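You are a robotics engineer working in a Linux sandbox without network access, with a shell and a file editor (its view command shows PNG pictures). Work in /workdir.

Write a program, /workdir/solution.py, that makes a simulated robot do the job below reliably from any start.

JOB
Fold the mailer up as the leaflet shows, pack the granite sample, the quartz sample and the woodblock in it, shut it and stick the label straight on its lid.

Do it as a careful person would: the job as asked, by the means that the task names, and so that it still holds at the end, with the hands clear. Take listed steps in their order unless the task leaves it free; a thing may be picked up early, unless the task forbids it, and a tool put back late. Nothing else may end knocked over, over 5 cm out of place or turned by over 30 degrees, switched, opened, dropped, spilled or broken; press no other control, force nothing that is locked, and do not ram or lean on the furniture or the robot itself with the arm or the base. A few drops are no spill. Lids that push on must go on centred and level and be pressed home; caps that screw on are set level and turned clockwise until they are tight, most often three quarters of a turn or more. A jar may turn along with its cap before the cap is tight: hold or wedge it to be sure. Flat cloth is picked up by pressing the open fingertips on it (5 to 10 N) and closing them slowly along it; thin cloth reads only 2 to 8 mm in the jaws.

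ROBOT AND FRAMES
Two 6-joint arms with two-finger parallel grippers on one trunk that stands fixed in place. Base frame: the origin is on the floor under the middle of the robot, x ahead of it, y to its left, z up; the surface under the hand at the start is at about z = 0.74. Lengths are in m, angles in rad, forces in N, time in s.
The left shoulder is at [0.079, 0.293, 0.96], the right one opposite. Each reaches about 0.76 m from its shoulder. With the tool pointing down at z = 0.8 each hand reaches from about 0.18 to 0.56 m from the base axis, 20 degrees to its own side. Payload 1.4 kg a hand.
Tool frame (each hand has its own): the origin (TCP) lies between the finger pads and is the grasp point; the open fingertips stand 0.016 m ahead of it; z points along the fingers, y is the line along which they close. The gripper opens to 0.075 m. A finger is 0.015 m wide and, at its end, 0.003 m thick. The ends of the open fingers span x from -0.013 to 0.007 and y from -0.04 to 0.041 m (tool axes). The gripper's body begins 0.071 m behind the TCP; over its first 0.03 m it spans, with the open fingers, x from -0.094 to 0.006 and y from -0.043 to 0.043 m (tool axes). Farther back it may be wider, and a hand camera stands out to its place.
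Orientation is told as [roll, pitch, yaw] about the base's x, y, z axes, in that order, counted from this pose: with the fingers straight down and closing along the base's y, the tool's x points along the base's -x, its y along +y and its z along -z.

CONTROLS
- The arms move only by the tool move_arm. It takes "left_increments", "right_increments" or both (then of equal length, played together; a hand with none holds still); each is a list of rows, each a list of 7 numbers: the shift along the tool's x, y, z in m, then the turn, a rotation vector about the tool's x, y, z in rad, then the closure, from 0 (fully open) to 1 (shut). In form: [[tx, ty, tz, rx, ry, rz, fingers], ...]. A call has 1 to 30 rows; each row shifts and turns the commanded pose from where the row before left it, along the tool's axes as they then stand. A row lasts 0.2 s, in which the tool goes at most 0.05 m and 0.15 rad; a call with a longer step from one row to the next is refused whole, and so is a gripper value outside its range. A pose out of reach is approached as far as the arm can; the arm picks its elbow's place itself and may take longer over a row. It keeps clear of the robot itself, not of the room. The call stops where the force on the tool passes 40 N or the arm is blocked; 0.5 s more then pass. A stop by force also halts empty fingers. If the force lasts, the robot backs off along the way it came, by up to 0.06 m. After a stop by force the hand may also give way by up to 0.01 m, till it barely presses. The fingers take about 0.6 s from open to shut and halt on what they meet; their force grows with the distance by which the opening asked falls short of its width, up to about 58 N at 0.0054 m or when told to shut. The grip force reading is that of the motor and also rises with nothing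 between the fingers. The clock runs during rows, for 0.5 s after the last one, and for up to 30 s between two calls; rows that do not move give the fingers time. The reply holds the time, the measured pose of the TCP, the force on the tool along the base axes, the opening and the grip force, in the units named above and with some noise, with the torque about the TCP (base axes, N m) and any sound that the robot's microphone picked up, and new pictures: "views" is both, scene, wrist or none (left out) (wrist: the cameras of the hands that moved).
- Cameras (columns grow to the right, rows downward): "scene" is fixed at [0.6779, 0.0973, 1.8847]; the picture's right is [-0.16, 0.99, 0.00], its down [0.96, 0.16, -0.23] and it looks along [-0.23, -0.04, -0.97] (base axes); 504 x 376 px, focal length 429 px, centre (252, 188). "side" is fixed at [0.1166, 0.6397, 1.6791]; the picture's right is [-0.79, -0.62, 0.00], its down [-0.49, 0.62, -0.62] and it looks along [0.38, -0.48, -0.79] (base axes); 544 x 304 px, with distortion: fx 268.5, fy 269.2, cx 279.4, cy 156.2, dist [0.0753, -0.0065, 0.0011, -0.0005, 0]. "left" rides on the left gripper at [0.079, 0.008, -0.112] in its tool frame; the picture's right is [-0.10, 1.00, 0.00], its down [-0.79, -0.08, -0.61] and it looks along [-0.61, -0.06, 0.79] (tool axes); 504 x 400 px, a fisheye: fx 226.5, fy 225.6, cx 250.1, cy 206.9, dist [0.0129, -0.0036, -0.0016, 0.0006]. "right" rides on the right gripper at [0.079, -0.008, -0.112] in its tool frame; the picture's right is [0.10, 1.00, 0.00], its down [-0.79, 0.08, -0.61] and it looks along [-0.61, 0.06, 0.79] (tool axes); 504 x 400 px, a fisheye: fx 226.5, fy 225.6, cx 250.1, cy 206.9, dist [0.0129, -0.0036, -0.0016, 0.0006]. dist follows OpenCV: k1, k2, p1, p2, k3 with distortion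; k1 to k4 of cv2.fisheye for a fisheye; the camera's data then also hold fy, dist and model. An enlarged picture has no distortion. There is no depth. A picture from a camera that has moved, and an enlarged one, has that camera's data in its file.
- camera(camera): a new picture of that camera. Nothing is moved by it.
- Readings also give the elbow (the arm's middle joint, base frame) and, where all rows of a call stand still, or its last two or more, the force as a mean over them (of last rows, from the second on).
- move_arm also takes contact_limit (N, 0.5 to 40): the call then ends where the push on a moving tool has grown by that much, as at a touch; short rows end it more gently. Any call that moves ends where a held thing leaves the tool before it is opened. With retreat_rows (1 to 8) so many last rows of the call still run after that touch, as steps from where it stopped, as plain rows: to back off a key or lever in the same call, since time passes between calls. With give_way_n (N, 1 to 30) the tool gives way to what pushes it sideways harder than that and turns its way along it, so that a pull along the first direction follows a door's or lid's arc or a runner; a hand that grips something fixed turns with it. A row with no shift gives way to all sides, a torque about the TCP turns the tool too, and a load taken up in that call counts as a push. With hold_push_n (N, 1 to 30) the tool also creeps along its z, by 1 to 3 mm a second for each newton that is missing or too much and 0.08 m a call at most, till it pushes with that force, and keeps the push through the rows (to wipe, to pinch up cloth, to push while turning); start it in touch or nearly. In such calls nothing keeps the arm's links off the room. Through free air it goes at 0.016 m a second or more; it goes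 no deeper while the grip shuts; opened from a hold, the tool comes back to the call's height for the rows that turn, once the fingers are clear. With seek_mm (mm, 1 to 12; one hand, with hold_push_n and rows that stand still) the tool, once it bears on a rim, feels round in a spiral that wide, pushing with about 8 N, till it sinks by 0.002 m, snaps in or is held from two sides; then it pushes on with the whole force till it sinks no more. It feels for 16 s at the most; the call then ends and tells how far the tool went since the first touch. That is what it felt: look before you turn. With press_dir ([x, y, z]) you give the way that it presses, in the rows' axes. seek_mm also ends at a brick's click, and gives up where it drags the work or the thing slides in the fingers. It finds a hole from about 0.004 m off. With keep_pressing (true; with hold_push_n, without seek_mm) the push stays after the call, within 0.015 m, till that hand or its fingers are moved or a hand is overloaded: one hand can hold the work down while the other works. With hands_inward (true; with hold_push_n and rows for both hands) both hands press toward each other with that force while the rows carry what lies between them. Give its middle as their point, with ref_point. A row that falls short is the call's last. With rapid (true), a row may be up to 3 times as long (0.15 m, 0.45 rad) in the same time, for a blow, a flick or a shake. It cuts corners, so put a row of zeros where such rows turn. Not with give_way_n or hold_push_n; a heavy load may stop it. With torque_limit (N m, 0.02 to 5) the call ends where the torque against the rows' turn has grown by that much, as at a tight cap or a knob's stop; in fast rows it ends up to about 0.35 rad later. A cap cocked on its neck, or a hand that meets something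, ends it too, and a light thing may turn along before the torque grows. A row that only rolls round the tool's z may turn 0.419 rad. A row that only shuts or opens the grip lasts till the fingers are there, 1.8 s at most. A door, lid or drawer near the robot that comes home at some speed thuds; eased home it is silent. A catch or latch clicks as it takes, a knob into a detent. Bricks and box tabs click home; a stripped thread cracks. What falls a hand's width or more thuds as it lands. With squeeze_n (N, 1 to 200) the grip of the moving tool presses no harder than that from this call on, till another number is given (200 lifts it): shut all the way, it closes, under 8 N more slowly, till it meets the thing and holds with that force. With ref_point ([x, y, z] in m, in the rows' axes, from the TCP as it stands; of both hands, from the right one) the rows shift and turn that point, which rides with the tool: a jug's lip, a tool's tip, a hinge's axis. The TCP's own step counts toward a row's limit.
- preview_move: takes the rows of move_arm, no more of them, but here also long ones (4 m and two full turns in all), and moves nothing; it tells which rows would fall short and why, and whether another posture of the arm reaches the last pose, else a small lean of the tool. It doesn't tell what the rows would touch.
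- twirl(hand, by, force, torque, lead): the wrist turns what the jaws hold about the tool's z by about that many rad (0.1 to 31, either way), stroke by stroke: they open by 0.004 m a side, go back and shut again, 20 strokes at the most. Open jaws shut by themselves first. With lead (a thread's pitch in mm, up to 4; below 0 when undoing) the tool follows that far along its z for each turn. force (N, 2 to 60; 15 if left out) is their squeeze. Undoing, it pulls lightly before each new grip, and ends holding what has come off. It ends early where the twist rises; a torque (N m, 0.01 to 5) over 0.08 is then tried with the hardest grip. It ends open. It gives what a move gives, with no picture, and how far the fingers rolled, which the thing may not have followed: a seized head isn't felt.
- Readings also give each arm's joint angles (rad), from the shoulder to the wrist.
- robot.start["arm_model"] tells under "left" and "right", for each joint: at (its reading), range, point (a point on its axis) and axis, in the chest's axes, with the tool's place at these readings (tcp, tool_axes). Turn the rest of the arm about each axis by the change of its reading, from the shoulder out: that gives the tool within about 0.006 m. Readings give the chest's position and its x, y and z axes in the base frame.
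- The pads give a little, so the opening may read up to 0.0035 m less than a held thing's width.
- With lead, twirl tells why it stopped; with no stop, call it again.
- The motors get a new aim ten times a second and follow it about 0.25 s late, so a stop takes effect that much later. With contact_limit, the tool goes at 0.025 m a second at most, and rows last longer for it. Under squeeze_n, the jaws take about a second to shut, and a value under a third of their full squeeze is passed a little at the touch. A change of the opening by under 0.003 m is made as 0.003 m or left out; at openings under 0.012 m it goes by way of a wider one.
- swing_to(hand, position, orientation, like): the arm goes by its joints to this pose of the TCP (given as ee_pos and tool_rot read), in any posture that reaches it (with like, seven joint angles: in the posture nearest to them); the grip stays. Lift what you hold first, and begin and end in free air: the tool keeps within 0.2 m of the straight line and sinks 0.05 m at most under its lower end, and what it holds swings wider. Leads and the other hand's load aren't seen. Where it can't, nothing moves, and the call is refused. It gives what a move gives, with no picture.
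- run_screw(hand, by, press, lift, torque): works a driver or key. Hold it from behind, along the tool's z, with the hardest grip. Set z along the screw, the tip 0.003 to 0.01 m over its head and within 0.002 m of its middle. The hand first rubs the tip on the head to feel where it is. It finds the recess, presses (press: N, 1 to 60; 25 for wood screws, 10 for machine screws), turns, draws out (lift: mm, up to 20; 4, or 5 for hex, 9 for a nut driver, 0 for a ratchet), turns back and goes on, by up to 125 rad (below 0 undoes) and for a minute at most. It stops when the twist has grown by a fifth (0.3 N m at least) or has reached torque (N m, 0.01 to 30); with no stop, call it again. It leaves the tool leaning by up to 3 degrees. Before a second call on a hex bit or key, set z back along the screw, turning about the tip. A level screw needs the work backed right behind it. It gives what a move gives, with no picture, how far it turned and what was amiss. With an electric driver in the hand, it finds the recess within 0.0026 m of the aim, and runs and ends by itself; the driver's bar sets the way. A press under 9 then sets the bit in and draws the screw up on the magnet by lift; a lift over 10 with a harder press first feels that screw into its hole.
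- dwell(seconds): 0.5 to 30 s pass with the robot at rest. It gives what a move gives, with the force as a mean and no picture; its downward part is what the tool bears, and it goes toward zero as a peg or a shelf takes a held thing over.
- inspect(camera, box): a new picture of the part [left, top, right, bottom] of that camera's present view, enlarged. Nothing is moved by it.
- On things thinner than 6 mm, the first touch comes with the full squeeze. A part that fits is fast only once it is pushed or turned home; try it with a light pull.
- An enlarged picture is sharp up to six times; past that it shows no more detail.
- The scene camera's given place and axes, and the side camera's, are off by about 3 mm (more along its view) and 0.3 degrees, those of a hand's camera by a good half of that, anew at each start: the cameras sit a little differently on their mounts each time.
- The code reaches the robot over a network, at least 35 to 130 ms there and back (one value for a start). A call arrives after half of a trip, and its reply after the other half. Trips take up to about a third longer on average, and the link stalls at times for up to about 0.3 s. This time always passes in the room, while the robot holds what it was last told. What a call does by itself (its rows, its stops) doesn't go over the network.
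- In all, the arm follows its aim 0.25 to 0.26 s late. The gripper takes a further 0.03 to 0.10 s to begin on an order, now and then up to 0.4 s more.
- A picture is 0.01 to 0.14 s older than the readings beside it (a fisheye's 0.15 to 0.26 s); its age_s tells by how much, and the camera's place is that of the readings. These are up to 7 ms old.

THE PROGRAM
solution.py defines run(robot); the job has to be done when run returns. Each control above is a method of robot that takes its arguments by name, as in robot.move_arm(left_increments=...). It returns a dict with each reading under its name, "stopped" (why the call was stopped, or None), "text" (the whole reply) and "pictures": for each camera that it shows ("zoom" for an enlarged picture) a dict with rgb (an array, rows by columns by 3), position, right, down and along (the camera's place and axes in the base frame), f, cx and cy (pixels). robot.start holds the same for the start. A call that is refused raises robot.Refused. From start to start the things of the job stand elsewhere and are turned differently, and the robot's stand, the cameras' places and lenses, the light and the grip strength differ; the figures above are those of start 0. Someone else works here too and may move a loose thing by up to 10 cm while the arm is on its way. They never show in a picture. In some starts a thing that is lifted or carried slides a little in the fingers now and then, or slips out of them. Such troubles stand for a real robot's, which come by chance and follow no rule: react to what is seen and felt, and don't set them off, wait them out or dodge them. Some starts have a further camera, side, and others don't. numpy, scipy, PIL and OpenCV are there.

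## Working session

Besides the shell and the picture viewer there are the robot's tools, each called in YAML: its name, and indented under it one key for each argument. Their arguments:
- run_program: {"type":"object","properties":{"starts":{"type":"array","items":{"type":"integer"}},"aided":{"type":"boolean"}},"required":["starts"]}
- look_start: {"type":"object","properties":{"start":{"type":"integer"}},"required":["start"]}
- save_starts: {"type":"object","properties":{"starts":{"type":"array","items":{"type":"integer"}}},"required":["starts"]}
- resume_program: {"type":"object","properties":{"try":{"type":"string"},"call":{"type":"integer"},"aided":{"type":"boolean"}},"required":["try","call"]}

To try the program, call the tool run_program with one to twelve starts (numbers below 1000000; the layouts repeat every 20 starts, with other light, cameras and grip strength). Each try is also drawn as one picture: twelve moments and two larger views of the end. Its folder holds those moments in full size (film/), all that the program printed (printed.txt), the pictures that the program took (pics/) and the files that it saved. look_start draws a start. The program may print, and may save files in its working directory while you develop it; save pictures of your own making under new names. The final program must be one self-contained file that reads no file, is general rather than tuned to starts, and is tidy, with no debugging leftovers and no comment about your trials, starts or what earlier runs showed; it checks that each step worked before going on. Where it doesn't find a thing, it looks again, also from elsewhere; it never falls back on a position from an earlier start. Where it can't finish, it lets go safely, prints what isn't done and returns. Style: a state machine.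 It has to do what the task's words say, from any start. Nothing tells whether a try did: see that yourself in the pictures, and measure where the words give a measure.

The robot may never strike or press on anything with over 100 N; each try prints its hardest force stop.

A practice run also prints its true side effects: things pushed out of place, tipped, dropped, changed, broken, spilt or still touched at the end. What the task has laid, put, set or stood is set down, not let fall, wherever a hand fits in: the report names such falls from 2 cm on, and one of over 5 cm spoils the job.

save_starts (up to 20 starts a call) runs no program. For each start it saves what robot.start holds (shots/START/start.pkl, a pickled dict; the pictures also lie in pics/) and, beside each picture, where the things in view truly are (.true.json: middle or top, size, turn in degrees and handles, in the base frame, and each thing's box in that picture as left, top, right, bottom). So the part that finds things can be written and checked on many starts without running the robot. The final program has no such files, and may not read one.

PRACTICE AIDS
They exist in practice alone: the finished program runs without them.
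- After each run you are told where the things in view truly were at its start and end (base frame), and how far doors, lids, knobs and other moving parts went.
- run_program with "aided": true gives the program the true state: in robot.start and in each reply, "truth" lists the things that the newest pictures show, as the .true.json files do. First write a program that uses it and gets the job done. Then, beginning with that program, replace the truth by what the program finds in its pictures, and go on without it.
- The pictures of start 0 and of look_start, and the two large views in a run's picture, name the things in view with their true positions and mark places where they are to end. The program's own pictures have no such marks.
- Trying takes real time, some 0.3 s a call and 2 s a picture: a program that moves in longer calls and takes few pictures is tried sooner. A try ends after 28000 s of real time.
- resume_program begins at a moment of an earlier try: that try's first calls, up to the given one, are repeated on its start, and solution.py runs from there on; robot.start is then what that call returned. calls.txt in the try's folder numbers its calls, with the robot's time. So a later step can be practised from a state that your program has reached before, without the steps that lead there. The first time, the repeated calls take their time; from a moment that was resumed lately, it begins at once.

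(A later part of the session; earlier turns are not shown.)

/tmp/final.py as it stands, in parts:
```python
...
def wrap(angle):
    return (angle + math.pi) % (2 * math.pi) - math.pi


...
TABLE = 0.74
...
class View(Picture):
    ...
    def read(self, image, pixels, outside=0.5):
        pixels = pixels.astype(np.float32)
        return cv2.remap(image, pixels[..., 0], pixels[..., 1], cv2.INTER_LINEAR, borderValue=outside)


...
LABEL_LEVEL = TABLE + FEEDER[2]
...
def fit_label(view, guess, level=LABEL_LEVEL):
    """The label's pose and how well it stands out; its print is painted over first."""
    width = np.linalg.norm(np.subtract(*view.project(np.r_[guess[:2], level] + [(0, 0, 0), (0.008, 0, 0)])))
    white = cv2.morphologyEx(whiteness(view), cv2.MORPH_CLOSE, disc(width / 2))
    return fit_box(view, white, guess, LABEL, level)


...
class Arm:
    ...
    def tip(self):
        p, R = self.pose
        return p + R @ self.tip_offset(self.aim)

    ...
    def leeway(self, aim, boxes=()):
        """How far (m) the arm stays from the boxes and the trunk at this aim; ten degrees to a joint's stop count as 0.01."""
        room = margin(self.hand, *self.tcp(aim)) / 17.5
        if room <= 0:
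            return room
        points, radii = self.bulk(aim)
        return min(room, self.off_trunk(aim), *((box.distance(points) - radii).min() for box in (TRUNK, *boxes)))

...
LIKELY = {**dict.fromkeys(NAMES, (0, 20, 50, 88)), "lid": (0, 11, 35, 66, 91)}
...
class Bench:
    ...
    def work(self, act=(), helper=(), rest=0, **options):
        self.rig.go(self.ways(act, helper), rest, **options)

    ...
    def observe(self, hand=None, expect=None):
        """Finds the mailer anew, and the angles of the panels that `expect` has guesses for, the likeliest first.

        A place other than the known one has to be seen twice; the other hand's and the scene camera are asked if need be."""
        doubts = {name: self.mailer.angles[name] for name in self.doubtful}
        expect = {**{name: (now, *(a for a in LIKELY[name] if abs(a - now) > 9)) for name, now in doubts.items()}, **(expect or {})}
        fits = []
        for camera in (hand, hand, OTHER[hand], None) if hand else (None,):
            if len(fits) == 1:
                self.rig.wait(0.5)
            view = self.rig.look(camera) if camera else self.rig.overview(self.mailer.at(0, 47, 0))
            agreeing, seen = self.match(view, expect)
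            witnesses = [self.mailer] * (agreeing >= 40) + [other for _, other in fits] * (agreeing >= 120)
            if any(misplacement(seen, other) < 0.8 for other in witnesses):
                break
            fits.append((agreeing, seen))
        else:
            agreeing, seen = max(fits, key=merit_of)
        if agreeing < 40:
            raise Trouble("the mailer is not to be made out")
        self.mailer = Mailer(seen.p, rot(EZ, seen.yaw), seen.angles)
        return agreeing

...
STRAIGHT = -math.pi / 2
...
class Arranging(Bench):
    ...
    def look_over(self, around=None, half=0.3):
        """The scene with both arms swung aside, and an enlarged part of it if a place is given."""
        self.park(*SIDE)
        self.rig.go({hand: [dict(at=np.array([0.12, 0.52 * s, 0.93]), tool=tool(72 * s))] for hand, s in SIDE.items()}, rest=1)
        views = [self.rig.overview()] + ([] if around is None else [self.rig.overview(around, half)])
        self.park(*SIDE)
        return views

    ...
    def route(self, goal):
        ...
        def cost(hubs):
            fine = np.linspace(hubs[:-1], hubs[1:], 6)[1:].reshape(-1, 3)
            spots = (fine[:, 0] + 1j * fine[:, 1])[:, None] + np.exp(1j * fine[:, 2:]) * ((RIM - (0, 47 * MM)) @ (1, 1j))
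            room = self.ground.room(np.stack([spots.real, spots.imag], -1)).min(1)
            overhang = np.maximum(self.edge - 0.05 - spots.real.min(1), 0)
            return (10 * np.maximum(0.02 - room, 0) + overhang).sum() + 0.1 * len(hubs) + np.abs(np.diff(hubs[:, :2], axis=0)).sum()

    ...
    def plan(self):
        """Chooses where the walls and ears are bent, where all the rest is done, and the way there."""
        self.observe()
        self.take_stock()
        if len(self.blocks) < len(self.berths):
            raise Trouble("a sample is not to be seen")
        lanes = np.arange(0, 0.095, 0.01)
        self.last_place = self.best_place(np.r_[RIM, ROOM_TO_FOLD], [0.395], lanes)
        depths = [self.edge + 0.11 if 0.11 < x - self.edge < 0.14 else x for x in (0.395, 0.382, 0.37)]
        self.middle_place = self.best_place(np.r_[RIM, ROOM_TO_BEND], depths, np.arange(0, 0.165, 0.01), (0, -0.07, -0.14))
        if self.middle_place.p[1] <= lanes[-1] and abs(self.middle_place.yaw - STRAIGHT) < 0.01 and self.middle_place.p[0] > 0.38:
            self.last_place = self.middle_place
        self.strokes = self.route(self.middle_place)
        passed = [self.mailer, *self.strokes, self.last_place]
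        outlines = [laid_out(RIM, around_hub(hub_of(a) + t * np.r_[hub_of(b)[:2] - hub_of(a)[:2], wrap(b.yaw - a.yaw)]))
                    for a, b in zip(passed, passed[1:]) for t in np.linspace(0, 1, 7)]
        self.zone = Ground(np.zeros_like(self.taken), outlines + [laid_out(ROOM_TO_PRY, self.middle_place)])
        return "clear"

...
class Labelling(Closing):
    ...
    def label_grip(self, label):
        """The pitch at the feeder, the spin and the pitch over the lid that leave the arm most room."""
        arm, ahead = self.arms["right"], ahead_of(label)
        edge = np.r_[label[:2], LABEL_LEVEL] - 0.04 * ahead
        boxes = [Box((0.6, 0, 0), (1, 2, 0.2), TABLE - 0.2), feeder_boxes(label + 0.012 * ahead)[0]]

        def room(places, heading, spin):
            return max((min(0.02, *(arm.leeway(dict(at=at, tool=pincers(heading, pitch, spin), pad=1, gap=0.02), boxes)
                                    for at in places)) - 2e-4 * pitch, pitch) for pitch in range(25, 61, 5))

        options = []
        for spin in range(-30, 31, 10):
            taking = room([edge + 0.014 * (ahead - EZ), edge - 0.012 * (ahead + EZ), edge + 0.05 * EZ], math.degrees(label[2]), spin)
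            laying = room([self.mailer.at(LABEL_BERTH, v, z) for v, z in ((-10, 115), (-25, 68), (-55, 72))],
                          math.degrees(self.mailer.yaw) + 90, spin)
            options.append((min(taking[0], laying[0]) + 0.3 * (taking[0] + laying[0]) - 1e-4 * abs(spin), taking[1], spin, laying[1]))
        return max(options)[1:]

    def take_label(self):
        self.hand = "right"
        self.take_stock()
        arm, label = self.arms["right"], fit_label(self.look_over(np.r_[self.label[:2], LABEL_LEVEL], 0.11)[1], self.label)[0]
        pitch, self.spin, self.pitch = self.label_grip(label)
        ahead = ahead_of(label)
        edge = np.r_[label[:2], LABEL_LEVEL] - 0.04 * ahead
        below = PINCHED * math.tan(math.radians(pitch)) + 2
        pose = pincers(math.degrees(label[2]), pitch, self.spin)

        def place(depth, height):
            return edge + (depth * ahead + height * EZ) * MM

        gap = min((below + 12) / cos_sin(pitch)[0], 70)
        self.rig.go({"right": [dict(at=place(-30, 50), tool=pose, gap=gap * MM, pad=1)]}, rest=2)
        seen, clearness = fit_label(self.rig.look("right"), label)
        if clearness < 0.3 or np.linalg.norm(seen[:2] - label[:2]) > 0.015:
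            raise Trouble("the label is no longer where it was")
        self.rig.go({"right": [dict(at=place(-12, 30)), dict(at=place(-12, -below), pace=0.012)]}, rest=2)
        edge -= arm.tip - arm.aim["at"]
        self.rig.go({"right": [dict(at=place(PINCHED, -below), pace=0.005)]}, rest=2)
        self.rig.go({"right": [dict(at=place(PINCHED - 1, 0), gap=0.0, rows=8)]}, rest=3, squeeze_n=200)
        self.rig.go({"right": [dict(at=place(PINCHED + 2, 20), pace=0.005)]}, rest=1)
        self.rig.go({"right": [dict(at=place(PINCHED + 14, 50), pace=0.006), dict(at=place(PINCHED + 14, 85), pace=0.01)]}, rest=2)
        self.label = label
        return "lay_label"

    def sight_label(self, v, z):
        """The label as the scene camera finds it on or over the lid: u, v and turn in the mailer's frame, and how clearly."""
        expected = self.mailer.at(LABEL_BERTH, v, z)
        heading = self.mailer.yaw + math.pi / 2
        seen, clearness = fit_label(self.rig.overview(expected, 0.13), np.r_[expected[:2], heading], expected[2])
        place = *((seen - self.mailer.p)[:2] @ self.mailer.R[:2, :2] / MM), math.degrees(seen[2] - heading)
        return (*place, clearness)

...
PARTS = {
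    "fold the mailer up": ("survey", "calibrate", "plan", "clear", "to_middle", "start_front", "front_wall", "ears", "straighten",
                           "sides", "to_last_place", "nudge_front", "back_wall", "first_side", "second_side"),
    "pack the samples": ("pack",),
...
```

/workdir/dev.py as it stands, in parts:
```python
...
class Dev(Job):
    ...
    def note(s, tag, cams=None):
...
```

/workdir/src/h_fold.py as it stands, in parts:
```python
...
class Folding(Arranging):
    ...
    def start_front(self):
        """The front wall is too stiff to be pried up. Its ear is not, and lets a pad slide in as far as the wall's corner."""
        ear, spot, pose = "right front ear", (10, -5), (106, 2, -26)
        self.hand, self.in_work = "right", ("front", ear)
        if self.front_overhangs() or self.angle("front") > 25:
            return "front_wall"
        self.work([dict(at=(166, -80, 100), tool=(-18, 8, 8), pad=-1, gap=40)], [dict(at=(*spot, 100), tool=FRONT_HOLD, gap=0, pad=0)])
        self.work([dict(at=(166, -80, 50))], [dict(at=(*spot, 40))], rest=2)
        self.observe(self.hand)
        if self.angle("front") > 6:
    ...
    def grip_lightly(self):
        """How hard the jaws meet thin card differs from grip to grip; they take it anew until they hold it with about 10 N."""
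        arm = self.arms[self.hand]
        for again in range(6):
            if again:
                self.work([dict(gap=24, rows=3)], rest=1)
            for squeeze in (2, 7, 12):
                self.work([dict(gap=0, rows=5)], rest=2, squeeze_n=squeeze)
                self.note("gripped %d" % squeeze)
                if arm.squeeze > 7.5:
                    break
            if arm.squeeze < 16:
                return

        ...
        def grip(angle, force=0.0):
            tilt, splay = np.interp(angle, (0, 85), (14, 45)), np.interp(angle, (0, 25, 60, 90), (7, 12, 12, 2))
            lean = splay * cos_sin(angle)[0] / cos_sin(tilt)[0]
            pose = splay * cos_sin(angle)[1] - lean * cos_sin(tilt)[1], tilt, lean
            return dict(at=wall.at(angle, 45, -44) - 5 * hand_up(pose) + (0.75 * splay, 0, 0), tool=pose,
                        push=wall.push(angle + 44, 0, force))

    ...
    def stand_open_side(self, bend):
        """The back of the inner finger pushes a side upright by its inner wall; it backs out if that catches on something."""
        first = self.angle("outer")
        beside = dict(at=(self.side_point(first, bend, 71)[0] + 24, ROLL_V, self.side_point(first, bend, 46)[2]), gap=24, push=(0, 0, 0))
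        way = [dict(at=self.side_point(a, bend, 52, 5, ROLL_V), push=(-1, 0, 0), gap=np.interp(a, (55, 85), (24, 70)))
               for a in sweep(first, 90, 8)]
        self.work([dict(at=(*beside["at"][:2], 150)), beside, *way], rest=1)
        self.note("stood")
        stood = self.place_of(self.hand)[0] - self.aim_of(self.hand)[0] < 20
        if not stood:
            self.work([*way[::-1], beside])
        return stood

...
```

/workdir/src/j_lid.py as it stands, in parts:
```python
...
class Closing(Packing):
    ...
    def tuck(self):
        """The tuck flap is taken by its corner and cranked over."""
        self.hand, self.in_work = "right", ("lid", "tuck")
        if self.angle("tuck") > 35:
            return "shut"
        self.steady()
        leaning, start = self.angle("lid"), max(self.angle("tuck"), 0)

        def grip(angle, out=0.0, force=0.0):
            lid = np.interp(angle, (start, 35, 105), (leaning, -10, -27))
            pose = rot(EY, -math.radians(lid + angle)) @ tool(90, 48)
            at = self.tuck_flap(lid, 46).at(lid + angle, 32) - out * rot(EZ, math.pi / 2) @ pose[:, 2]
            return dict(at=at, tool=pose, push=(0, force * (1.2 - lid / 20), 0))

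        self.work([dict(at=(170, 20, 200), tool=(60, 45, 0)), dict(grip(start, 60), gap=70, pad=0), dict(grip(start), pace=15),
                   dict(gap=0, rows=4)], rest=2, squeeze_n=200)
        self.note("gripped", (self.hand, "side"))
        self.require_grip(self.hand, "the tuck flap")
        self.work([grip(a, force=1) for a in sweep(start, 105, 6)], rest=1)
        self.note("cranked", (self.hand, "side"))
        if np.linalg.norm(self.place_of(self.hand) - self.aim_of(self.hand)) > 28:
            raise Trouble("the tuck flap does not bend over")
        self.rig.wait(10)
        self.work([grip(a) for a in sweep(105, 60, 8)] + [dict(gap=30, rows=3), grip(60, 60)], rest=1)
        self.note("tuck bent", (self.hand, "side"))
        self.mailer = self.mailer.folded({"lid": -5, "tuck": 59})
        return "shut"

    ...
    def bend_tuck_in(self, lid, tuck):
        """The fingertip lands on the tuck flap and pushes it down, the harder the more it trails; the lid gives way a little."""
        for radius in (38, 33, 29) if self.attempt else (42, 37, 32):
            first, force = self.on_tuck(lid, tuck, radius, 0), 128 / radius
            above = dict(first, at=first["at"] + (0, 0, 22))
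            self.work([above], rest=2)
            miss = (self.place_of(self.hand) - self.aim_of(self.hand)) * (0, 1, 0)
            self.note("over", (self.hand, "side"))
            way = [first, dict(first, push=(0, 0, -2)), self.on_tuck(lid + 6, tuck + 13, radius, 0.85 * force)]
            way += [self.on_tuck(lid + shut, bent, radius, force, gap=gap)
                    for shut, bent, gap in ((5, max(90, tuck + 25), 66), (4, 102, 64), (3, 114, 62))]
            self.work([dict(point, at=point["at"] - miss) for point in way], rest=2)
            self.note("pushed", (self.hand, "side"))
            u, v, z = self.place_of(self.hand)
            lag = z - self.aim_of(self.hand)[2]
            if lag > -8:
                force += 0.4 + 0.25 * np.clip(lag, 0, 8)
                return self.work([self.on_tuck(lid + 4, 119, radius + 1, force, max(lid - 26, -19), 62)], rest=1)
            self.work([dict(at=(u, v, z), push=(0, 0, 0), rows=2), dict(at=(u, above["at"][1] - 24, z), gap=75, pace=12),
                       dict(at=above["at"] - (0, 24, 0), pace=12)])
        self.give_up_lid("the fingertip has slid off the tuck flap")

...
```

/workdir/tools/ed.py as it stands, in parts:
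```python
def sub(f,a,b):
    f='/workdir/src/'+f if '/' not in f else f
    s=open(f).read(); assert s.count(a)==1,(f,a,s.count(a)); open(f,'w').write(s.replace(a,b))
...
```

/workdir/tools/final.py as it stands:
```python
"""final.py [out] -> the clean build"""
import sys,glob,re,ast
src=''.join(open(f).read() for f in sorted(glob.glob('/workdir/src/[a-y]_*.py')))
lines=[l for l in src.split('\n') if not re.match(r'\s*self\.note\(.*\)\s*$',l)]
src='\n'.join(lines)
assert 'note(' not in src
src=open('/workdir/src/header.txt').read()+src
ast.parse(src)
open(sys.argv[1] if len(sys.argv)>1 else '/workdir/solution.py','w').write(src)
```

```bash
cd /workdir; cat > /tmp/wrap.py <<'EOF'
import glob, ast, re, textwrap
LIM=125
def norm(src):
    t=ast.parse(src)
    for n in ast.walk(t):
        if isinstance(n,ast.Constant) and isinstance(n.value,str) and len(n.value)>60: n.value=' '.join(n.value.split())
    return ast.dump(t)
def scan(text):
    """stack of open bracket columns at each char of the last line"""
    import tokenize, io
    return list(tokenize.generate_tokens(io.StringIO(text).readline))
for f in sorted(glob.glob('src/[a-y]_*.py')):
    src0=src=open(f).read()
    skip=set()
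    while True:
        lines=src.split('\n')
        todo=[i for i,l in enumerate(lines) if len(l)>LIM and 'self.note(' not in l and l not in skip]
        if not todo: break
        i=todo[0]; l=lines[i]; ind=len(l)-len(l.lstrip())
        if l.strip().startswith('"""'):
            lines[i]='\n'.join(textwrap.wrap(l.strip(),118,initial_indent=' '*ind,subsequent_indent=' '*ind))
            src='\n'.join(lines); continue
        stack=[]; cands=[]; prev=None
        for t in scan(src):
            if t.start[0]>i+1: break
            if t.start[0]==i+1 and stack and prev is not None and prev.end[0]==i+1:
                kind = 0 if prev.string==',' else -0.6 if t.string=='for' else -0.3 if t.string in('if','and','or') else 0.3 if (t.string in '+-' and t.string and l[t.start[1]-1]==' ' and l[t.end[1]]==' ') else None
                if kind is not None and t.string not in ')]}':
                    col=stack[-1]+1
                    a=l[:t.start[1]].rstrip(); b=' '*col+l[t.start[1]:]
                    if len(a)<=LIM and len(b)<=LIM and len(a)>col+12:
                        cands.append((len(stack)+kind+0.012*abs(len(a)-len(b))+0.5*(len(b.strip())<16),a,b))
            if t.type==55 or t.type==54 or t.string in '([{)]}':
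                if t.string in ('(','[','{'): stack.append(t.start[1])
                elif t.string in (')',']','}'): stack.pop()
            prev=t
        if not cands:
            print('MANUAL',f,i+1,l); skip.add(l); continue
        _,a,b=min(cands); lines[i]=a+'\n'+b; src='\n'.join(lines)
    assert norm(src)==norm(src0),f
    open(f,'w').write(src)
EOF
cp -r src /tmp/src_prewrap; python3 /tmp/wrap.py; diff -r /tmp/src_prewrap src | grep '^>' 
```

```text
MANUAL src/e_rig.py 246             if not arm.in_step and not np.any(arm.aim["push"]) and arm.aim["gap"] > arm.width - 0.001 and arm.tip[2] > TABLE + 0.085:
> FACE_PLACE = np.array([uv for uv in itertools.product(range(-230, 231, 20), range(-114, 294, 20))
>                        if panel_at(np.array(uv)) != 255])
>             aim = max(({**aim, "tool": aim["tool"] @ rot(axis, turn)}
>                        for axis in np.eye(3) for turn in (-0.01, 0.01)), key=room)
>         """How far (m) the arm stays from the boxes and the trunk at this aim; ten degrees to a joint's stop count as
>         0.01."""
>         return [dict(push=(0, 0, 0)), dict(gap=max(gap, self.arms[hand].aim["gap"] / MM), rows=2),
>                 dict(at=(u, v, max(z, height)))]
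>         expect = {**{name: (now, *(a for a in LIKELY[name] if abs(a - now) > 9))
>                      for name, now in doubts.items()}, **(expect or {})}
>         self.rig.go({hand: [dict(at=np.array([0.12, 0.52 * s, 0.93]), tool=tool(72 * s))]
>                      for hand, s in SIDE.items()}, rest=1)
>         self.label = next((fit_label(view, label)[0] for view in for_label
>                            if (label := search_label(view)) is not None), None)
>             return (10 * np.maximum(0.02 - room, 0)
>                     + overhang).sum() + 0.1 * len(hubs) + np.abs(np.diff(hubs[:, :2], axis=0)).sum()
>         if self.middle_place.p[1] <= lanes[-1] and abs(self.middle_place.yaw
>                                                        - STRAIGHT) < 0.01 and self.middle_place.p[0] > 0.38:
>         _, block, goal = max((self.better_place(block, self.zone) for block in in_way),
>                              key=merit_of, default=(0, None, None))
>                 aims = [dict(at=np.r_[block[:2], TABLE + z], tool=tool(heading, tilt), pad=0, gap=0.07)
>                         for z in (0.007, 0.05, 0.1)]
>         ground = Ground(self.taken, [box.corners for box in self.feeder]
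>                         + [Box(b, BLOCK).corners for b in self.others(block)]
>             free = min(room[-1] - 0.012, (rim + shift)[:, 0].min() - self.edge - 0.012,
>                        room.min() - min(room[0] - 0.003, 0.008),
>             way.append(dict(at=flap.at(a, reach) - under,
>                             push=flap.push(a, max(min(inward, 2), share * inward), share * need),
>         self.work([dict(at=flap.at(a, radius, 1.5), push=flap.push(a, 0, 1.2 * need),
>                         tool=blend(a, (30, 90), poses), gap=gap)
>         way = [dict(at=flap.at(a, radius, 1.5), push=(0, 0, 0), gap=np.interp(a, (80, 120), (45, 26)))
>                for a in sweep(angle, 70, 16)]
>         """The front wall is too stiff to be pried up. Its ear is not, and lets a pad slide in as far as the wall's
>         corner."""
>         self.work([dict(at=(166, -80, 100), tool=(-18, 8, 8), pad=-1, gap=40)],
>                   [dict(at=(*spot, 100), tool=FRONT_HOLD, gap=0, pad=0)])
>                   + [dict(at=(u, -118, z + 0.5), push=(-0.6 * n, n, 0.35 * n), pace=4)
>                      for u, n in ((116, 3), (108, 4.2), (100, 5.5))], rest=2)
>         self.work([dict(at=(245, 0, 140), tool=pose, pad=-1, gap=70)],
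>                   [dict(at=(-50, 8, 140), tool=(-35, 20, -8), gap=0, pad=0)])
>         self.catch(flap, math.degrees(math.atan2(z, u)), poses, min(28, z - 2.5 - 2 * self.attempt),
>                    0.7, np.interp(bend(), (8, 28), (2.2, 0.9)), gap=34)
>         self.work([dict(at=(60, -92, 110), tool=(35, 20, 0), gap=0, pad=0)],
>                   [dict(at=(-50, 8, 120), tool=(-35, 20, -8), gap=0, pad=0)], rest=2)
>         self.work([dict(at=(60, -90, 45), push=(0, 0, 0), pace=4), dict(at=(60, -90, 110))],
>                   self.lift_off("right", 130), rest=2)
>         """How hard the jaws meet thin card differs from grip to grip; they take it anew until they hold it with about
>         10 N."""
>         """The back of the inner finger pushes a side upright by its inner wall; it backs out if that catches on
>         something."""
>         beside = dict(at=(self.side_point(first, bend, 71)[0] + 24, ROLL_V, self.side_point(first, bend, 46)[2]),
>                       gap=24, push=(0, 0, 0))
>             way.append(dict(at=self.side_point(90, bend, radius, 3, ROLL_V),
>                             tool=leaning(np.interp(bend, (start, end), (0, 40))),
>         self.work([straddling(*point)
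>                    for point in ((72, 38, 33, 1.5, 3.5), (73, 26, 25, 1, 2), (75, 16, 16, 0.5, 2), (82, 14, 14, 0.5, 1))])
>         self.mailer = self.mailer.folded({f"{self.hand} {part}": a
>                                           for part, a in (("outer", 88), ("top", 60), ("inner", 100))})
>         self.work([dict(at=(99, ROLL_V, self.place_of(self.hand)[2]), push=(0, 0, 0), rows=4),
>                    dict(rows=2), dict(gap=13, rows=3)])
>             self.work(helper=[dict(at=(-66, -59, 85)), dict(FRONT_GRIP, pace=10), dict(gap=0, rows=4)],
>                       rest=2, squeeze_n=200)
>         self.work([dict(gap=47, push=(0, 0, 0), rows=2), dict(rows=2), dict(at=(*spot[:2], 30), pace=10),
>                    dict(at=(berth, -10, 110)), dict(at=(190, -40, 130))])
>         self.work([dict(at=(170, 20, 200), tool=(60, 45, 0)),
>                    dict(grip(start, 60), gap=70, pad=0), dict(grip(start), pace=15),
>         """The fingertip lands on the tuck flap and pushes it down, the harder the more it trails; the lid gives way a
>         little."""
>         self.work(way + [dict(at=cover.at(a, 90, 4.5), push=cover.push(a, 0, 3), rows=2)
>                          for a in sweep(start + 8, 81, 7)], rest=1)
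>             taking = room([edge + 0.014 * (ahead - EZ), edge - 0.012 * (ahead + EZ), edge + 0.05 * EZ],
>                           math.degrees(label[2]), spin)
>             options.append((min(taking[0], laying[0]) + 0.3 * (taking[0] + laying[0])
>                             - 1e-4 * abs(spin), taking[1], spin, laying[1]))
>         arm, label = self.arms["right"], fit_label(self.look_over(np.r_[self.label[:2], LABEL_LEVEL], 0.11)[1],
>                                                    self.label)[0]
>         self.rig.go({"right": [dict(at=place(PINCHED + 14, 50), pace=0.006), dict(at=place(PINCHED + 14, 85), pace=0.01)]},
>                     rest=2)
>         """The label as the scene camera finds it on or over the lid: u, v and turn in the mailer's frame, and how
>         clearly."""
>     "fold the mailer up": ("survey", "calibrate", "plan", "clear", "to_middle",
>                            "start_front", "front_wall", "ears", "straighten",
```

```bash
cd /workdir; cat > /tmp/e2.py <<'EOF'
exec(open('tools/ed.py').read())
import re
def rs(f,a,b):
    s=open('src/'+f).read()
    pat=r'\s+'.join(map(re.escape,a.split()))
    m=re.findall(pat,s); assert len(m)==1,(f,a,len(m))
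    open('src/'+f,'w').write(re.sub(pat,lambda _:b,s))
rs('e_rig.py','ten degrees to a joint\'s stop count as 0.01."""','10 degrees to a joint\'s stop count as 0.01."""')
rs('e_rig.py','How far (m) the arm stays from the boxes and the trunk at this aim;','How far (m) the arm stays from the boxes and the trunk at an aim;')
rs('e_rig.py','if not arm.in_step and not np.any(arm.aim["push"]) and arm.aim["gap"] > arm.width - 0.001 and arm.tip[2] > TABLE + 0.085:',
   'if (not arm.in_step and not np.any(arm.aim["push"]) and arm.aim["gap"] > arm.width - 0.001\n                    and arm.tip[2] > TABLE + 0.085):')
rs('g_work.py','''expect = {**{name: (now, *(a for a in LIKELY[name] if abs(a - now) > 9)) for name, now in doubts.items()}, **(expect or {})}''',
   '''expect = {**{name: (now, *(a for a in LIKELY[name] if abs(a - now) > 9)) for name, now in doubts.items()},\n                  **(expect or {})}''')
rs('g_x_arrange.py','return (10 * np.maximum(0.02 - room, 0) + overhang).sum() + 0.1 * len(hubs) + np.abs(np.diff(hubs[:, :2], axis=0)).sum()',
   'return ((10 * np.maximum(0.02 - room, 0) + overhang).sum() + 0.1 * len(hubs)\n                    + np.abs(np.diff(hubs[:, :2], axis=0)).sum())')
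rs('g_x_arrange.py','if self.middle_place.p[1] <= lanes[-1] and abs(self.middle_place.yaw - STRAIGHT) < 0.01 and self.middle_place.p[0] > 0.38:',
   'if (self.middle_place.p[1] <= lanes[-1] and abs(self.middle_place.yaw - STRAIGHT) < 0.01\n                and self.middle_place.p[0] > 0.38):')
rs('h_fold.py','The front wall is too stiff to be pried up. Its ear is not, and lets a pad slide in as far as the wall\'s corner."""',
   'The front wall is too stiff to be pried up. Its ear is not, and lets a pad slide in to the wall\'s corner."""')
rs('h_fold.py','How hard the jaws meet thin card differs from grip to grip; they take it anew until they hold it with about 10 N."""',
   'How hard the jaws meet thin card differs from grip to grip; they take it anew until that is about 10 N."""')
rs('h_fold.py','The back of the inner finger pushes a side upright by its inner wall; it backs out if that catches on something."""',
   'The back of the inner finger pushes a side upright by its inner wall; it backs out if that catches."""')
rs('j_lid.py','The fingertip lands on the tuck flap and pushes it down, the harder the more it trails; the lid gives way a little."""',
   'The fingertip lands on the tuck flap and pushes it down, the harder the more it trails; the lid yields."""')
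rs('k_label.py','''The label as the scene camera finds it on or over the lid: u, v and turn in the mailer's frame, and how clearly."""''',
   '''The label on or over the lid in the scene camera: u, v and turn in the mailer's frame, and how clearly."""''')
rs('k_label.py','options.append((min(taking[0], laying[0]) + 0.3 * (taking[0] + laying[0]) - 1e-4 * abs(spin), taking[1], spin, laying[1]))',
   'options.append((min(taking[0], laying[0]) + 0.3 * (taking[0] + laying[0]) - 1e-4 * abs(spin),\n                            taking[1], spin, laying[1]))')
rs('k_label.py','arm, label = self.arms["right"], fit_label(self.look_over(np.r_[self.label[:2], LABEL_LEVEL], 0.11)[1], self.label)[0]',
   'arm = self.arms["right"]\n        label = fit_label(self.look_over(np.r_[self.label[:2], LABEL_LEVEL], 0.11)[1], self.label)[0]')
rs('j_lid.py','self.work([dict(at=(170, 20, 200), tool=(60, 45, 0)), dict(grip(start, 60), gap=70, pad=0), dict(grip(start), pace=15), dict(gap=0, rows=4)]',
   'self.work([dict(at=(170, 20, 200), tool=(60, 45, 0)), dict(grip(start, 60), gap=70, pad=0),\n                   dict(grip(start), pace=15), dict(gap=0, rows=4)]')
rs('l_run.py','''"fold the mailer up": ("survey", "calibrate", "plan", "clear", "to_middle", "start_front", "front_wall", "ears", "straighten", "sides", "to_last_place", "nudge_front", "back_wall", "first_side", "second_side"),''',
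   '''"fold the mailer up": ("survey", "calibrate", "plan", "clear", "to_middle", "start_front", "front_wall", "ears",\n                           "straighten", "sides", "to_last_place", "nudge_front", "back_wall", "first_side", "second_side"),''')
EOF
python3 /tmp/e2.py; python3 tools/final.py /tmp/final.py; awk 'length>125' /tmp/final.py; wc /tmp/final.py
cat > /tmp/cmp.py <<'EOF'
import ast,glob,difflib
def d(dir):
    t=ast.parse(''.join(open(f).read() for f in sorted(glob.glob(dir+'/[a-y]_*.py'))))
    return ast.unparse(t).split('\n')
print('\n'.join(l for l in difflib.unified_diff(d('old/src_run069'),d('src'),n=0,lineterm='') if l[0] in '+-'))
EOF
python3 /tmp/cmp.py | cut -c1-200; python3 tools/build.py; (timeout 400 python3 tools/dry.py 14 2>&1 | tail -25)
```

```text
  2462  15205 127058 /tmp/final.py
--- 
+++ 
-        """How far (m) the arm stays from the boxes and the trunk at this aim; ten degrees to a joint's stop count as 0.01."""
+        """How far (m) the arm stays from the boxes and the trunk at an aim; 10 degrees to a joint's stop count as 0.01."""
-        """The front wall is too stiff to be pried up. Its ear is not, and lets a pad slide in as far as the wall's corner."""
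+        """The front wall is too stiff to be pried up. Its ear is not, and lets a pad slide in to the wall's corner."""
+    def hold_for_ears(self):
+        self.work([dict(at=(150, -70, 100), tool=(-30, 25, 10), gap=0, pad=0)], [dict(at=(-60, 25, 110), tool=(-95, 38, 0), gap=0, pad=0)], rest=2)
+        self.observe(self.hand, {'front': self.angle('front')})
+        self.hold(-60, 25, 18, (-95, 38, 0))
+
-        self.work([dict(at=(150, -70, 100), tool=(-30, 25, 10), gap=0, pad=0)], [dict(at=(-60, 25, 110), tool=(-95, 38, 0), gap=0, pad=0)], rest=2)
-        self.observe(self.hand, {'front': self.angle('front')})
-        self.hold(-60, 25, 18, (-95, 38, 0))
+        self.hold_for_ears()
-        """The shut fingertips swing the ear round, low down so that the soft wall is hardly pushed."""
+        """The shut fingertips swing the ear round, low down so that the soft wall is hardly pushed.
+
+        Fingertips that run ahead of their aim have met nothing; they start again from farther out."""
-        first = finger(0, 21)
-        way = [dict(first, at=first['at'] + (0, 0, 70)), first]
-        self.work(way + [dict(finger(a), push=flap.push(a, 0, 1.3)) for a in sweep(0, 156, 12)], rest=3)
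-        self.note('ear folded')
-        if np.linalg.norm(self.place_of(self.hand) - self.aim_of(self.hand)) > 25:
-            raise Trouble(f'the {name} has jammed')
-        way = [dict(finger(a), push=(0, 0, 0)) for a in sweep(156, 65, 24)]
-        self.work(way + [dict(at=finger(65)['at'] + (10, 0, 75))], rest=2)
+        for first in (finger(0, 21), finger(0, 34)):
+            way = [dict(first, at=first['at'] + (0, 0, 70)), first]
+            self.work(way + [dict(finger(a), push=flap.push(a, 0, 1.3)) for a in sweep(0, 156, 12)], rest=3)
+            self.note('ear folded')
+            miss = self.place_of(self.hand) - self.aim_of(self.hand)
+            if np.linalg.norm(miss) > 25:
+                raise Trouble(f'the {name} has jammed')
+            way = [dict(finger(a), push=(0, 0, 0)) for a in sweep(156, 65, 24)]
+            self.work(way + [dict(at=finger(65)['at'] + (10, 0, 75))], rest=2)
+            if miss[1] > -9:
+                break
-        """Bends one side half way up."""
+        """Bends one side half way up. One that stays flat time and again may be kept down by an unfolded front ear."""
+        if self.attempt == 2 and self.angle('outer') < 14:
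+            self.hold_for_ears()
+            self.front_ear()
+            self.work(self.lift_off(self.hand), self.lift_off(OTHER[self.hand]))
-        """How hard the jaws meet thin card differs from grip to grip; they take it anew until they hold it with about 10 N."""
+        """How hard the jaws meet thin card differs from grip to grip; they take it anew until that is about 10 N."""
-        """The back of the inner finger pushes a side upright by its inner wall; it backs out if that catches on something."""
+        """The back of the inner finger pushes a side upright by its inner wall; it backs out if that catches."""
-        """The fingertip lands on the tuck flap and pushes it down, the harder the more it trails; the lid gives way a little."""
-        for radius in (45, 39):
+        """The fingertip lands on the tuck flap and pushes it down, the harder the more it trails; the lid yields."""
+        for radius in (38, 33, 29) if self.attempt else (42, 37, 32):
-            self.take_wedge(lid, min(self.angle('tuck'), 80))
+            self.take_wedge(lid, min(self.angle('tuck'), 62))
-        arm, label = (self.arms['right'], fit_label(self.look_over(np.r_[self.label[:2], LABEL_LEVEL], 0.11)[1], self.label)[0])
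+        arm = self.arms['right']
+        label = fit_label(self.look_over(np.r_[self.label[:2], LABEL_LEVEL], 0.11)[1], self.label)[0]
-        """The label as the scene camera finds it on or over the lid: u, v and turn in the mailer's frame, and how clearly."""
+        """The label on or over the lid in the scene camera: u, v and turn in the mailer's frame, and how clearly."""
-- 14
TROUBLE shut the lid has sprung open
 1057
```

```bash
cd /workdir; python3 tools/final.py; cp solution.py old/clean_v1.py; python3 -c "
import ast;s=open('solution.py').read();ast.parse(s);print(len(s.split(chr(10))))"; grep -nE "open\(|pickle|truth|import |note\(|imwrite|\.save\(" solution.py; grep -nE "#" solution.py | head -40
```

```text
2463
23:import itertools
24:import math
25:import re
26:from collections import Counter
28:import cv2
29:import numpy as np
30:from scipy.optimize import minimize
31:from scipy.spatial.distance import cdist
32:from scipy.spatial.transform import Rotation
```

run_program:
  starts: [240,241,242,243,245,249,250,252,254,257,258,259]
  aided: false

```text
start 240: the program ran to its end; ended at 882 s after 379 calls; force stops 0; side effects: none; picture: runs/070_start240/film.png
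truly, at the start (base frame, m): mailer middle [0.404, 0.047, 0.741], turned -116.0 degrees; granite sample middle [0.302, 0.351, 0.749], turned 43.0 degrees; mailer inside top [0.407, 0.045, 0.743], turned -116.0 degrees; quartz sample middle [0.417, 0.337, 0.749], turned 120.0 degrees; woodblock middle [0.51, -0.247, 0.749], turned -13.0 degrees; label middle [0.694, -0.269, 0.815], turned -117.0 degrees; mailer front wall middle [0.323, 0.086, 0.741], turned to 0.0 degrees (shut 90.0, open 0.0); mailer left front ear middle [0.379, 0.199, 0.741], turned to -0.0 degrees (shut 90.0, open 0.0); mailer left outer wall middle [0.463, 0.168, 0.741], turned to -0.0 degrees (shut 90.0, open 0.0); mailer right front ear middle [0.268, -0.027, 0.741], turned to -0.0 degrees (shut 90.0, open 0.0); mailer left wall top middle [0.478, 0.199, 0.741], turned to 0.0 degrees (shut 90.0, open 0.0); mailer left inner wall middle [0.493, 0.23, 0.741], turned to 0.0 degrees (shut 90.0, open 0.0); mailer right outer wall middle [0.344, -0.075, 0.741], turned to -0.0 degrees (shut 90.0, open 0.0); mailer back wall middle [0.485, 0.007, 0.741], turned to -0.0 degrees (shut 90.0, open 0.0); mailer right inner wall middle [0.314, -0.137, 0.741], turned to 0.0 degrees (shut 90.0, open 0.0); mailer left back ear middle [0.539, 0.121, 0.741], turned to 0.0 degrees (shut 90.0, open 0.0)
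truly, at the end (base frame, m): mailer middle [0.376, 0.038, 0.741], turned -94.0 degrees; granite sample middle [0.386, 0.089, 0.752], turned 89.0 degrees; mailer inside top [0.38, 0.038, 0.743], turned -94.0 degrees; quartz sample middle [0.384, 0.034, 0.752], turned 86.0 degrees; woodblock middle [0.383, -0.018, 0.752], turned -96.0 degrees; label middle [0.377, 0.016, 0.804], turned -93.0 degrees; mailer left front ear middle [0.349, 0.14, 0.772], turned to 89.5 degrees (shut 90.0, open 0.0); mailer left wall top middle [0.382, 0.138, 0.805], turned to 83.1 degrees (shut 90.0, open 0.0); mailer left outer wall middle [0.382, 0.141, 0.773], turned to 89.6 degrees (shut 90.0, open 0.0); mailer left inner wall middle [0.382, 0.134, 0.774], turned to 96.2 degrees (shut 90.0, open 0.0); mailer left lid wing middle [0.382, 0.128, 0.779], turned to 94.8 degrees (shut 90.0, open 0.0); mailer left back ear middle [0.414, 0.136, 0.771], turned to 89.5 degrees (shut 90.0, open 0.0)
truly, parts that move: mailer front wall turns from 90 (shut) to 0 (open) degrees: 0 at the start, 0 to 142.2 on the way, 89.2 at the end; mailer left front ear turns from 90 (shut) to 0 (open) degrees: -0 at the start, -16.1 to 159.7 on the way, 89.5 at the end; mailer left outer wall turns from 90 (shut) to 0 (open) degrees: -0 at the start, -0 to 90.4 on the way, 89.6 at the end; mailer right front ear turns from 90 (shut) to 0 (open) degrees: -0 at the start, -16.7 to 151.6 on the way, 89.5 at the end; mailer left wall top turns from 90 (shut) to 0 (open) degrees: 0 at the start, 0 to 87 on the way, 83.1 at the end; mailer left inner wall turns from 90 (shut) to 0 (open) degrees: 0 at the start, -1.6 to 104.7 on the way, 96.2 at the end; mailer right outer wall turns from 90 (shut) to 0 (open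) degrees: -0 at the start, -2.6 to 89.8 on the way, 89.6 at the end; mailer back wall turns from 90 (shut) to 0 (open) degrees: -0 at the start, -0 to 91.2 on the way, 91.2 at the end

start 241: the program ran to its end; ended at 1004 s after 429 calls; force stops 1, the hardest at 40 N; side effects: none; picture: runs/070_start241/film.png
truly, at the start (base frame, m): mailer middle [0.349, 0.118, 0.741], turned -74.0 degrees; granite sample middle [0.379, 0.472, 0.749], turned 8.0 degrees; mailer inside top [0.353, 0.119, 0.743], turned -74.0 degrees; quartz sample middle [0.514, 0.456, 0.749], turned 43.0 degrees; woodblock middle [0.255, -0.219, 0.749], turned 59.0 degrees; label middle [0.392, -0.309, 0.815], turned -99.0 degrees; mailer right front ear middle [0.298, -0.028, 0.741], turned to -0.0 degrees (shut 90.0, open 0.0); mailer front wall middle [0.262, 0.093, 0.741], turned to 0.0 degrees (shut 90.0, open 0.0); mailer left wall top middle [0.303, 0.281, 0.741], turned to 0.0 degrees (shut 90.0, open 0.0); mailer left outer wall middle [0.312, 0.248, 0.741], turned to -0.0 degrees (shut 90.0, open 0.0); mailer left inner wall middle [0.293, 0.314, 0.741], turned to 0.0 degrees (shut 90.0, open 0.0); mailer left back ear middle [0.4, 0.263, 0.741], turned to 0.0 degrees (shut 90.0, open 0.0); mailer right outer wall middle [0.386, -0.012, 0.741], turned to -0.0 degrees (shut 90.0, open 0.0); mailer right wall top middle [0.395, -0.046, 0.741], turned to 0.0 degrees (shut 90.0, open 0.0); mailer right inner wall middle [0.405, -0.079, 0.741], turned to 0.0 degrees (shut 90.0, open 0.0); mailer left front ear middle [0.229, 0.215, 0.741], turned to -0.0 degrees (shut 90.0, open 0.0)
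truly, at the end (base frame, m): mailer middle [0.379, 0.052, 0.741], turned -93.0 degrees; granite sample middle [0.387, 0.103, 0.752], turned -92.0 degrees; mailer inside top [0.383, 0.052, 0.743], turned -93.0 degrees; quartz sample middle [0.378, 0.053, 0.752], turned 86.0 degrees; woodblock middle [0.381, -0.001, 0.752], turned 83.0 degrees; label middle [0.379, 0.024, 0.804], turned -94.0 degrees; label feeder middle [0.435, -0.315, 0.777], turned -99.0 degrees; mailer left front ear middle [0.352, 0.154, 0.772], turned to 89.5 degrees (shut 90.0, open 0.0); mailer left wall top middle [0.385, 0.152, 0.805], turned to 82.4 degrees (shut 90.0, open 0.0); mailer left outer wall middle [0.385, 0.155, 0.773], turned to 89.6 degrees (shut 90.0, open 0.0); mailer left inner wall middle [0.385, 0.148, 0.774], turned to 96.9 degrees (shut 90.0, open 0.0); mailer left lid wing middle [0.385, 0.142, 0.779], turned to 94.9 degrees (shut 90.0, open 0.0); mailer left back ear middle [0.417, 0.15, 0.771], turned to 89.5 degrees (shut 90.0, open 0.0)
truly, parts that move: mailer right front ear turns from 90 (shut) to 0 (open) degrees: -0 at the start, -17.8 to 158.3 on the way, 89.5 at the end; mailer front wall turns from 90 (shut) to 0 (open) degrees: 0 at the start, 0 to 142.6 on the way, 89.2 at the end; mailer left wall top turns from 90 (shut) to 0 (open) degrees: 0 at the start, 0 to 99 on the way, 82.4 at the end; mailer left outer wall turns from 90 (shut) to 0 (open) degrees: -0 at the start, -0 to 90.2 on the way, 89.6 at the end; mailer left inner wall turns from 90 (shut) to 0 (open) degrees: 0 at the start, -0.7 to 110 on the way, 96.9 at the end; mailer left back ear turns from 90 (shut) to 0 (open) degrees: 0 at the start, 0 to 159.8 on the way, 89.5 at the end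; mailer right outer wall turns from 90 (shut) to 0 (open) degrees: -0 at the start, -2.9 to 90.4 on the way, 89.7 at the end; mailer right wall top turns from 90 (shut) to 0 (open) degrees: 0 at the start, 0 to 96 on the way, 77.8 at the end

start 242: the program ran to its end; ended at 889 s after 379 calls; force stops 0; side effects: none; picture: runs/070_start242/film.png
truly, at the start (base frame, m): mailer middle [0.415, 0.061, 0.741], turned -70.0 degrees; granite sample middle [0.54, 0.474, 0.749], turned 45.0 degrees; mailer inside top [0.418, 0.063, 0.743], turned -70.0 degrees; quartz sample middle [0.612, 0.324, 0.749], turned 15.0 degrees; woodblock middle [0.342, -0.261, 0.749], turned -23.0 degrees; label middle [0.596, -0.253, 0.815], turned -88.0 degrees; mailer left outer wall middle [0.369, 0.188, 0.741], turned to -0.0 degrees (shut 90.0, open 0.0); mailer left wall top middle [0.357, 0.221, 0.741], turned to 0.0 degrees (shut 90.0, open 0.0); mailer left front ear middle [0.288, 0.15, 0.741], turned to -0.0 degrees (shut 90.0, open 0.0); mailer left inner wall middle [0.345, 0.253, 0.741], turned to 0.0 degrees (shut 90.0, open 0.0); mailer left back ear middle [0.456, 0.21, 0.741], turned to 0.0 degrees (shut 90.0, open 0.0); mailer front wall middle [0.33, 0.031, 0.741], turned to 0.0 degrees (shut 90.0, open 0.0); mailer back wall middle [0.5, 0.092, 0.741], turned to -0.0 degrees (shut 90.0, open 0.0); mailer right front ear middle [0.373, -0.088, 0.741], turned to -0.0 degrees (shut 90.0, open 0.0); mailer left lid wing middle [0.545, 0.231, 0.741], turned to 0.0 degrees (shut 90.0, open 0.0); mailer lid middle [0.583, 0.122, 0.741], turned to -0.0 degrees (shut 90.0, open 0.0)
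truly, at the end (base frame, m): mailer middle [0.385, 0.052, 0.741], turned -91.0 degrees; granite sample middle [0.385, 0.102, 0.752], turned 93.0 degrees; mailer inside top [0.389, 0.052, 0.743], turned -91.0 degrees; quartz sample middle [0.391, 0.051, 0.752], turned 89.0 degrees; woodblock middle [0.389, -0.002, 0.752], turned -93.0 degrees; label middle [0.387, 0.026, 0.804], turned -90.0 degrees; mailer left front ear middle [0.353, 0.152, 0.772], turned to 89.5 degrees (shut 90.0, open 0.0); mailer left wall top middle [0.386, 0.152, 0.805], turned to 81.7 degrees (shut 90.0, open 0.0); mailer left outer wall middle [0.386, 0.155, 0.773], turned to 89.6 degrees (shut 90.0, open 0.0); mailer left inner wall middle [0.386, 0.148, 0.774], turned to 97.6 degrees (shut 90.0, open 0.0); mailer left lid wing middle [0.387, 0.142, 0.779], turned to 94.2 degrees (shut 90.0, open 0.0); mailer left back ear middle [0.419, 0.152, 0.771], turned to 89.5 degrees (shut 90.0, open 0.0)
truly, parts that move: mailer left outer wall turns from 90 (shut) to 0 (open) degrees: -0 at the start, -0 to 90.8 on the way, 89.6 at the end; mailer left wall top turns from 90 (shut) to 0 (open) degrees: 0 at the start, 0 to 99.5 on the way, 81.7 at the end; mailer left front ear turns from 90 (shut) to 0 (open) degrees: -0 at the start, -27.5 to 157.3 on the way, 89.5 at the end; mailer left inner wall turns from 90 (shut) to 0 (open) degrees: 0 at the start, -1.6 to 110.3 on the way, 97.6 at the end; mailer left back ear turns from 90 (shut) to 0 (open) degrees: 0 at the start, 0 to 162.8 on the way, 89.5 at the end; mailer front wall turns from 90 (shut) to 0 (open) degrees: 0 at the start, 0 to 146.2 on the way, 89.5 at the end; mailer back wall turns from 90 (shut) to 0 (open) degrees: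 -0 at the start, -0 to 91.4 on the way, 90.9 at the end; mailer right front ear turns from 90 (shut) to 0 (open) degrees: -0 at the start, -27.6 to 153.5 on the way, 89.5 at the end

start 243: the program ran to its end; ended at 832 s after 342 calls; force stops 0; side effects: none; picture: runs/070_start243/film.png
truly, at the start (base frame, m): mailer middle [0.454, -0.037, 0.741], turned -106.0 degrees; granite sample middle [0.538, 0.384, 0.749], turned -96.0 degrees; mailer inside top [0.458, -0.038, 0.743], turned -106.0 degrees; quartz sample middle [0.627, 0.218, 0.749], turned 64.0 degrees; woodblock middle [0.433, -0.449, 0.749], turned -84.0 degrees; label middle [0.567, -0.387, 0.815], turned -88.0 degrees; mailer right inner wall middle [0.398, -0.233, 0.741], turned to 0.0 degrees (shut 90.0, open 0.0); mailer left front ear middle [0.404, 0.109, 0.741], turned to -0.0 degrees (shut 90.0, open 0.0); mailer right wall top middle [0.407, -0.2, 0.741], turned to 0.0 degrees (shut 90.0, open 0.0); mailer left inner wall middle [0.511, 0.159, 0.741], turned to 0.0 degrees (shut 90.0, open 0.0)
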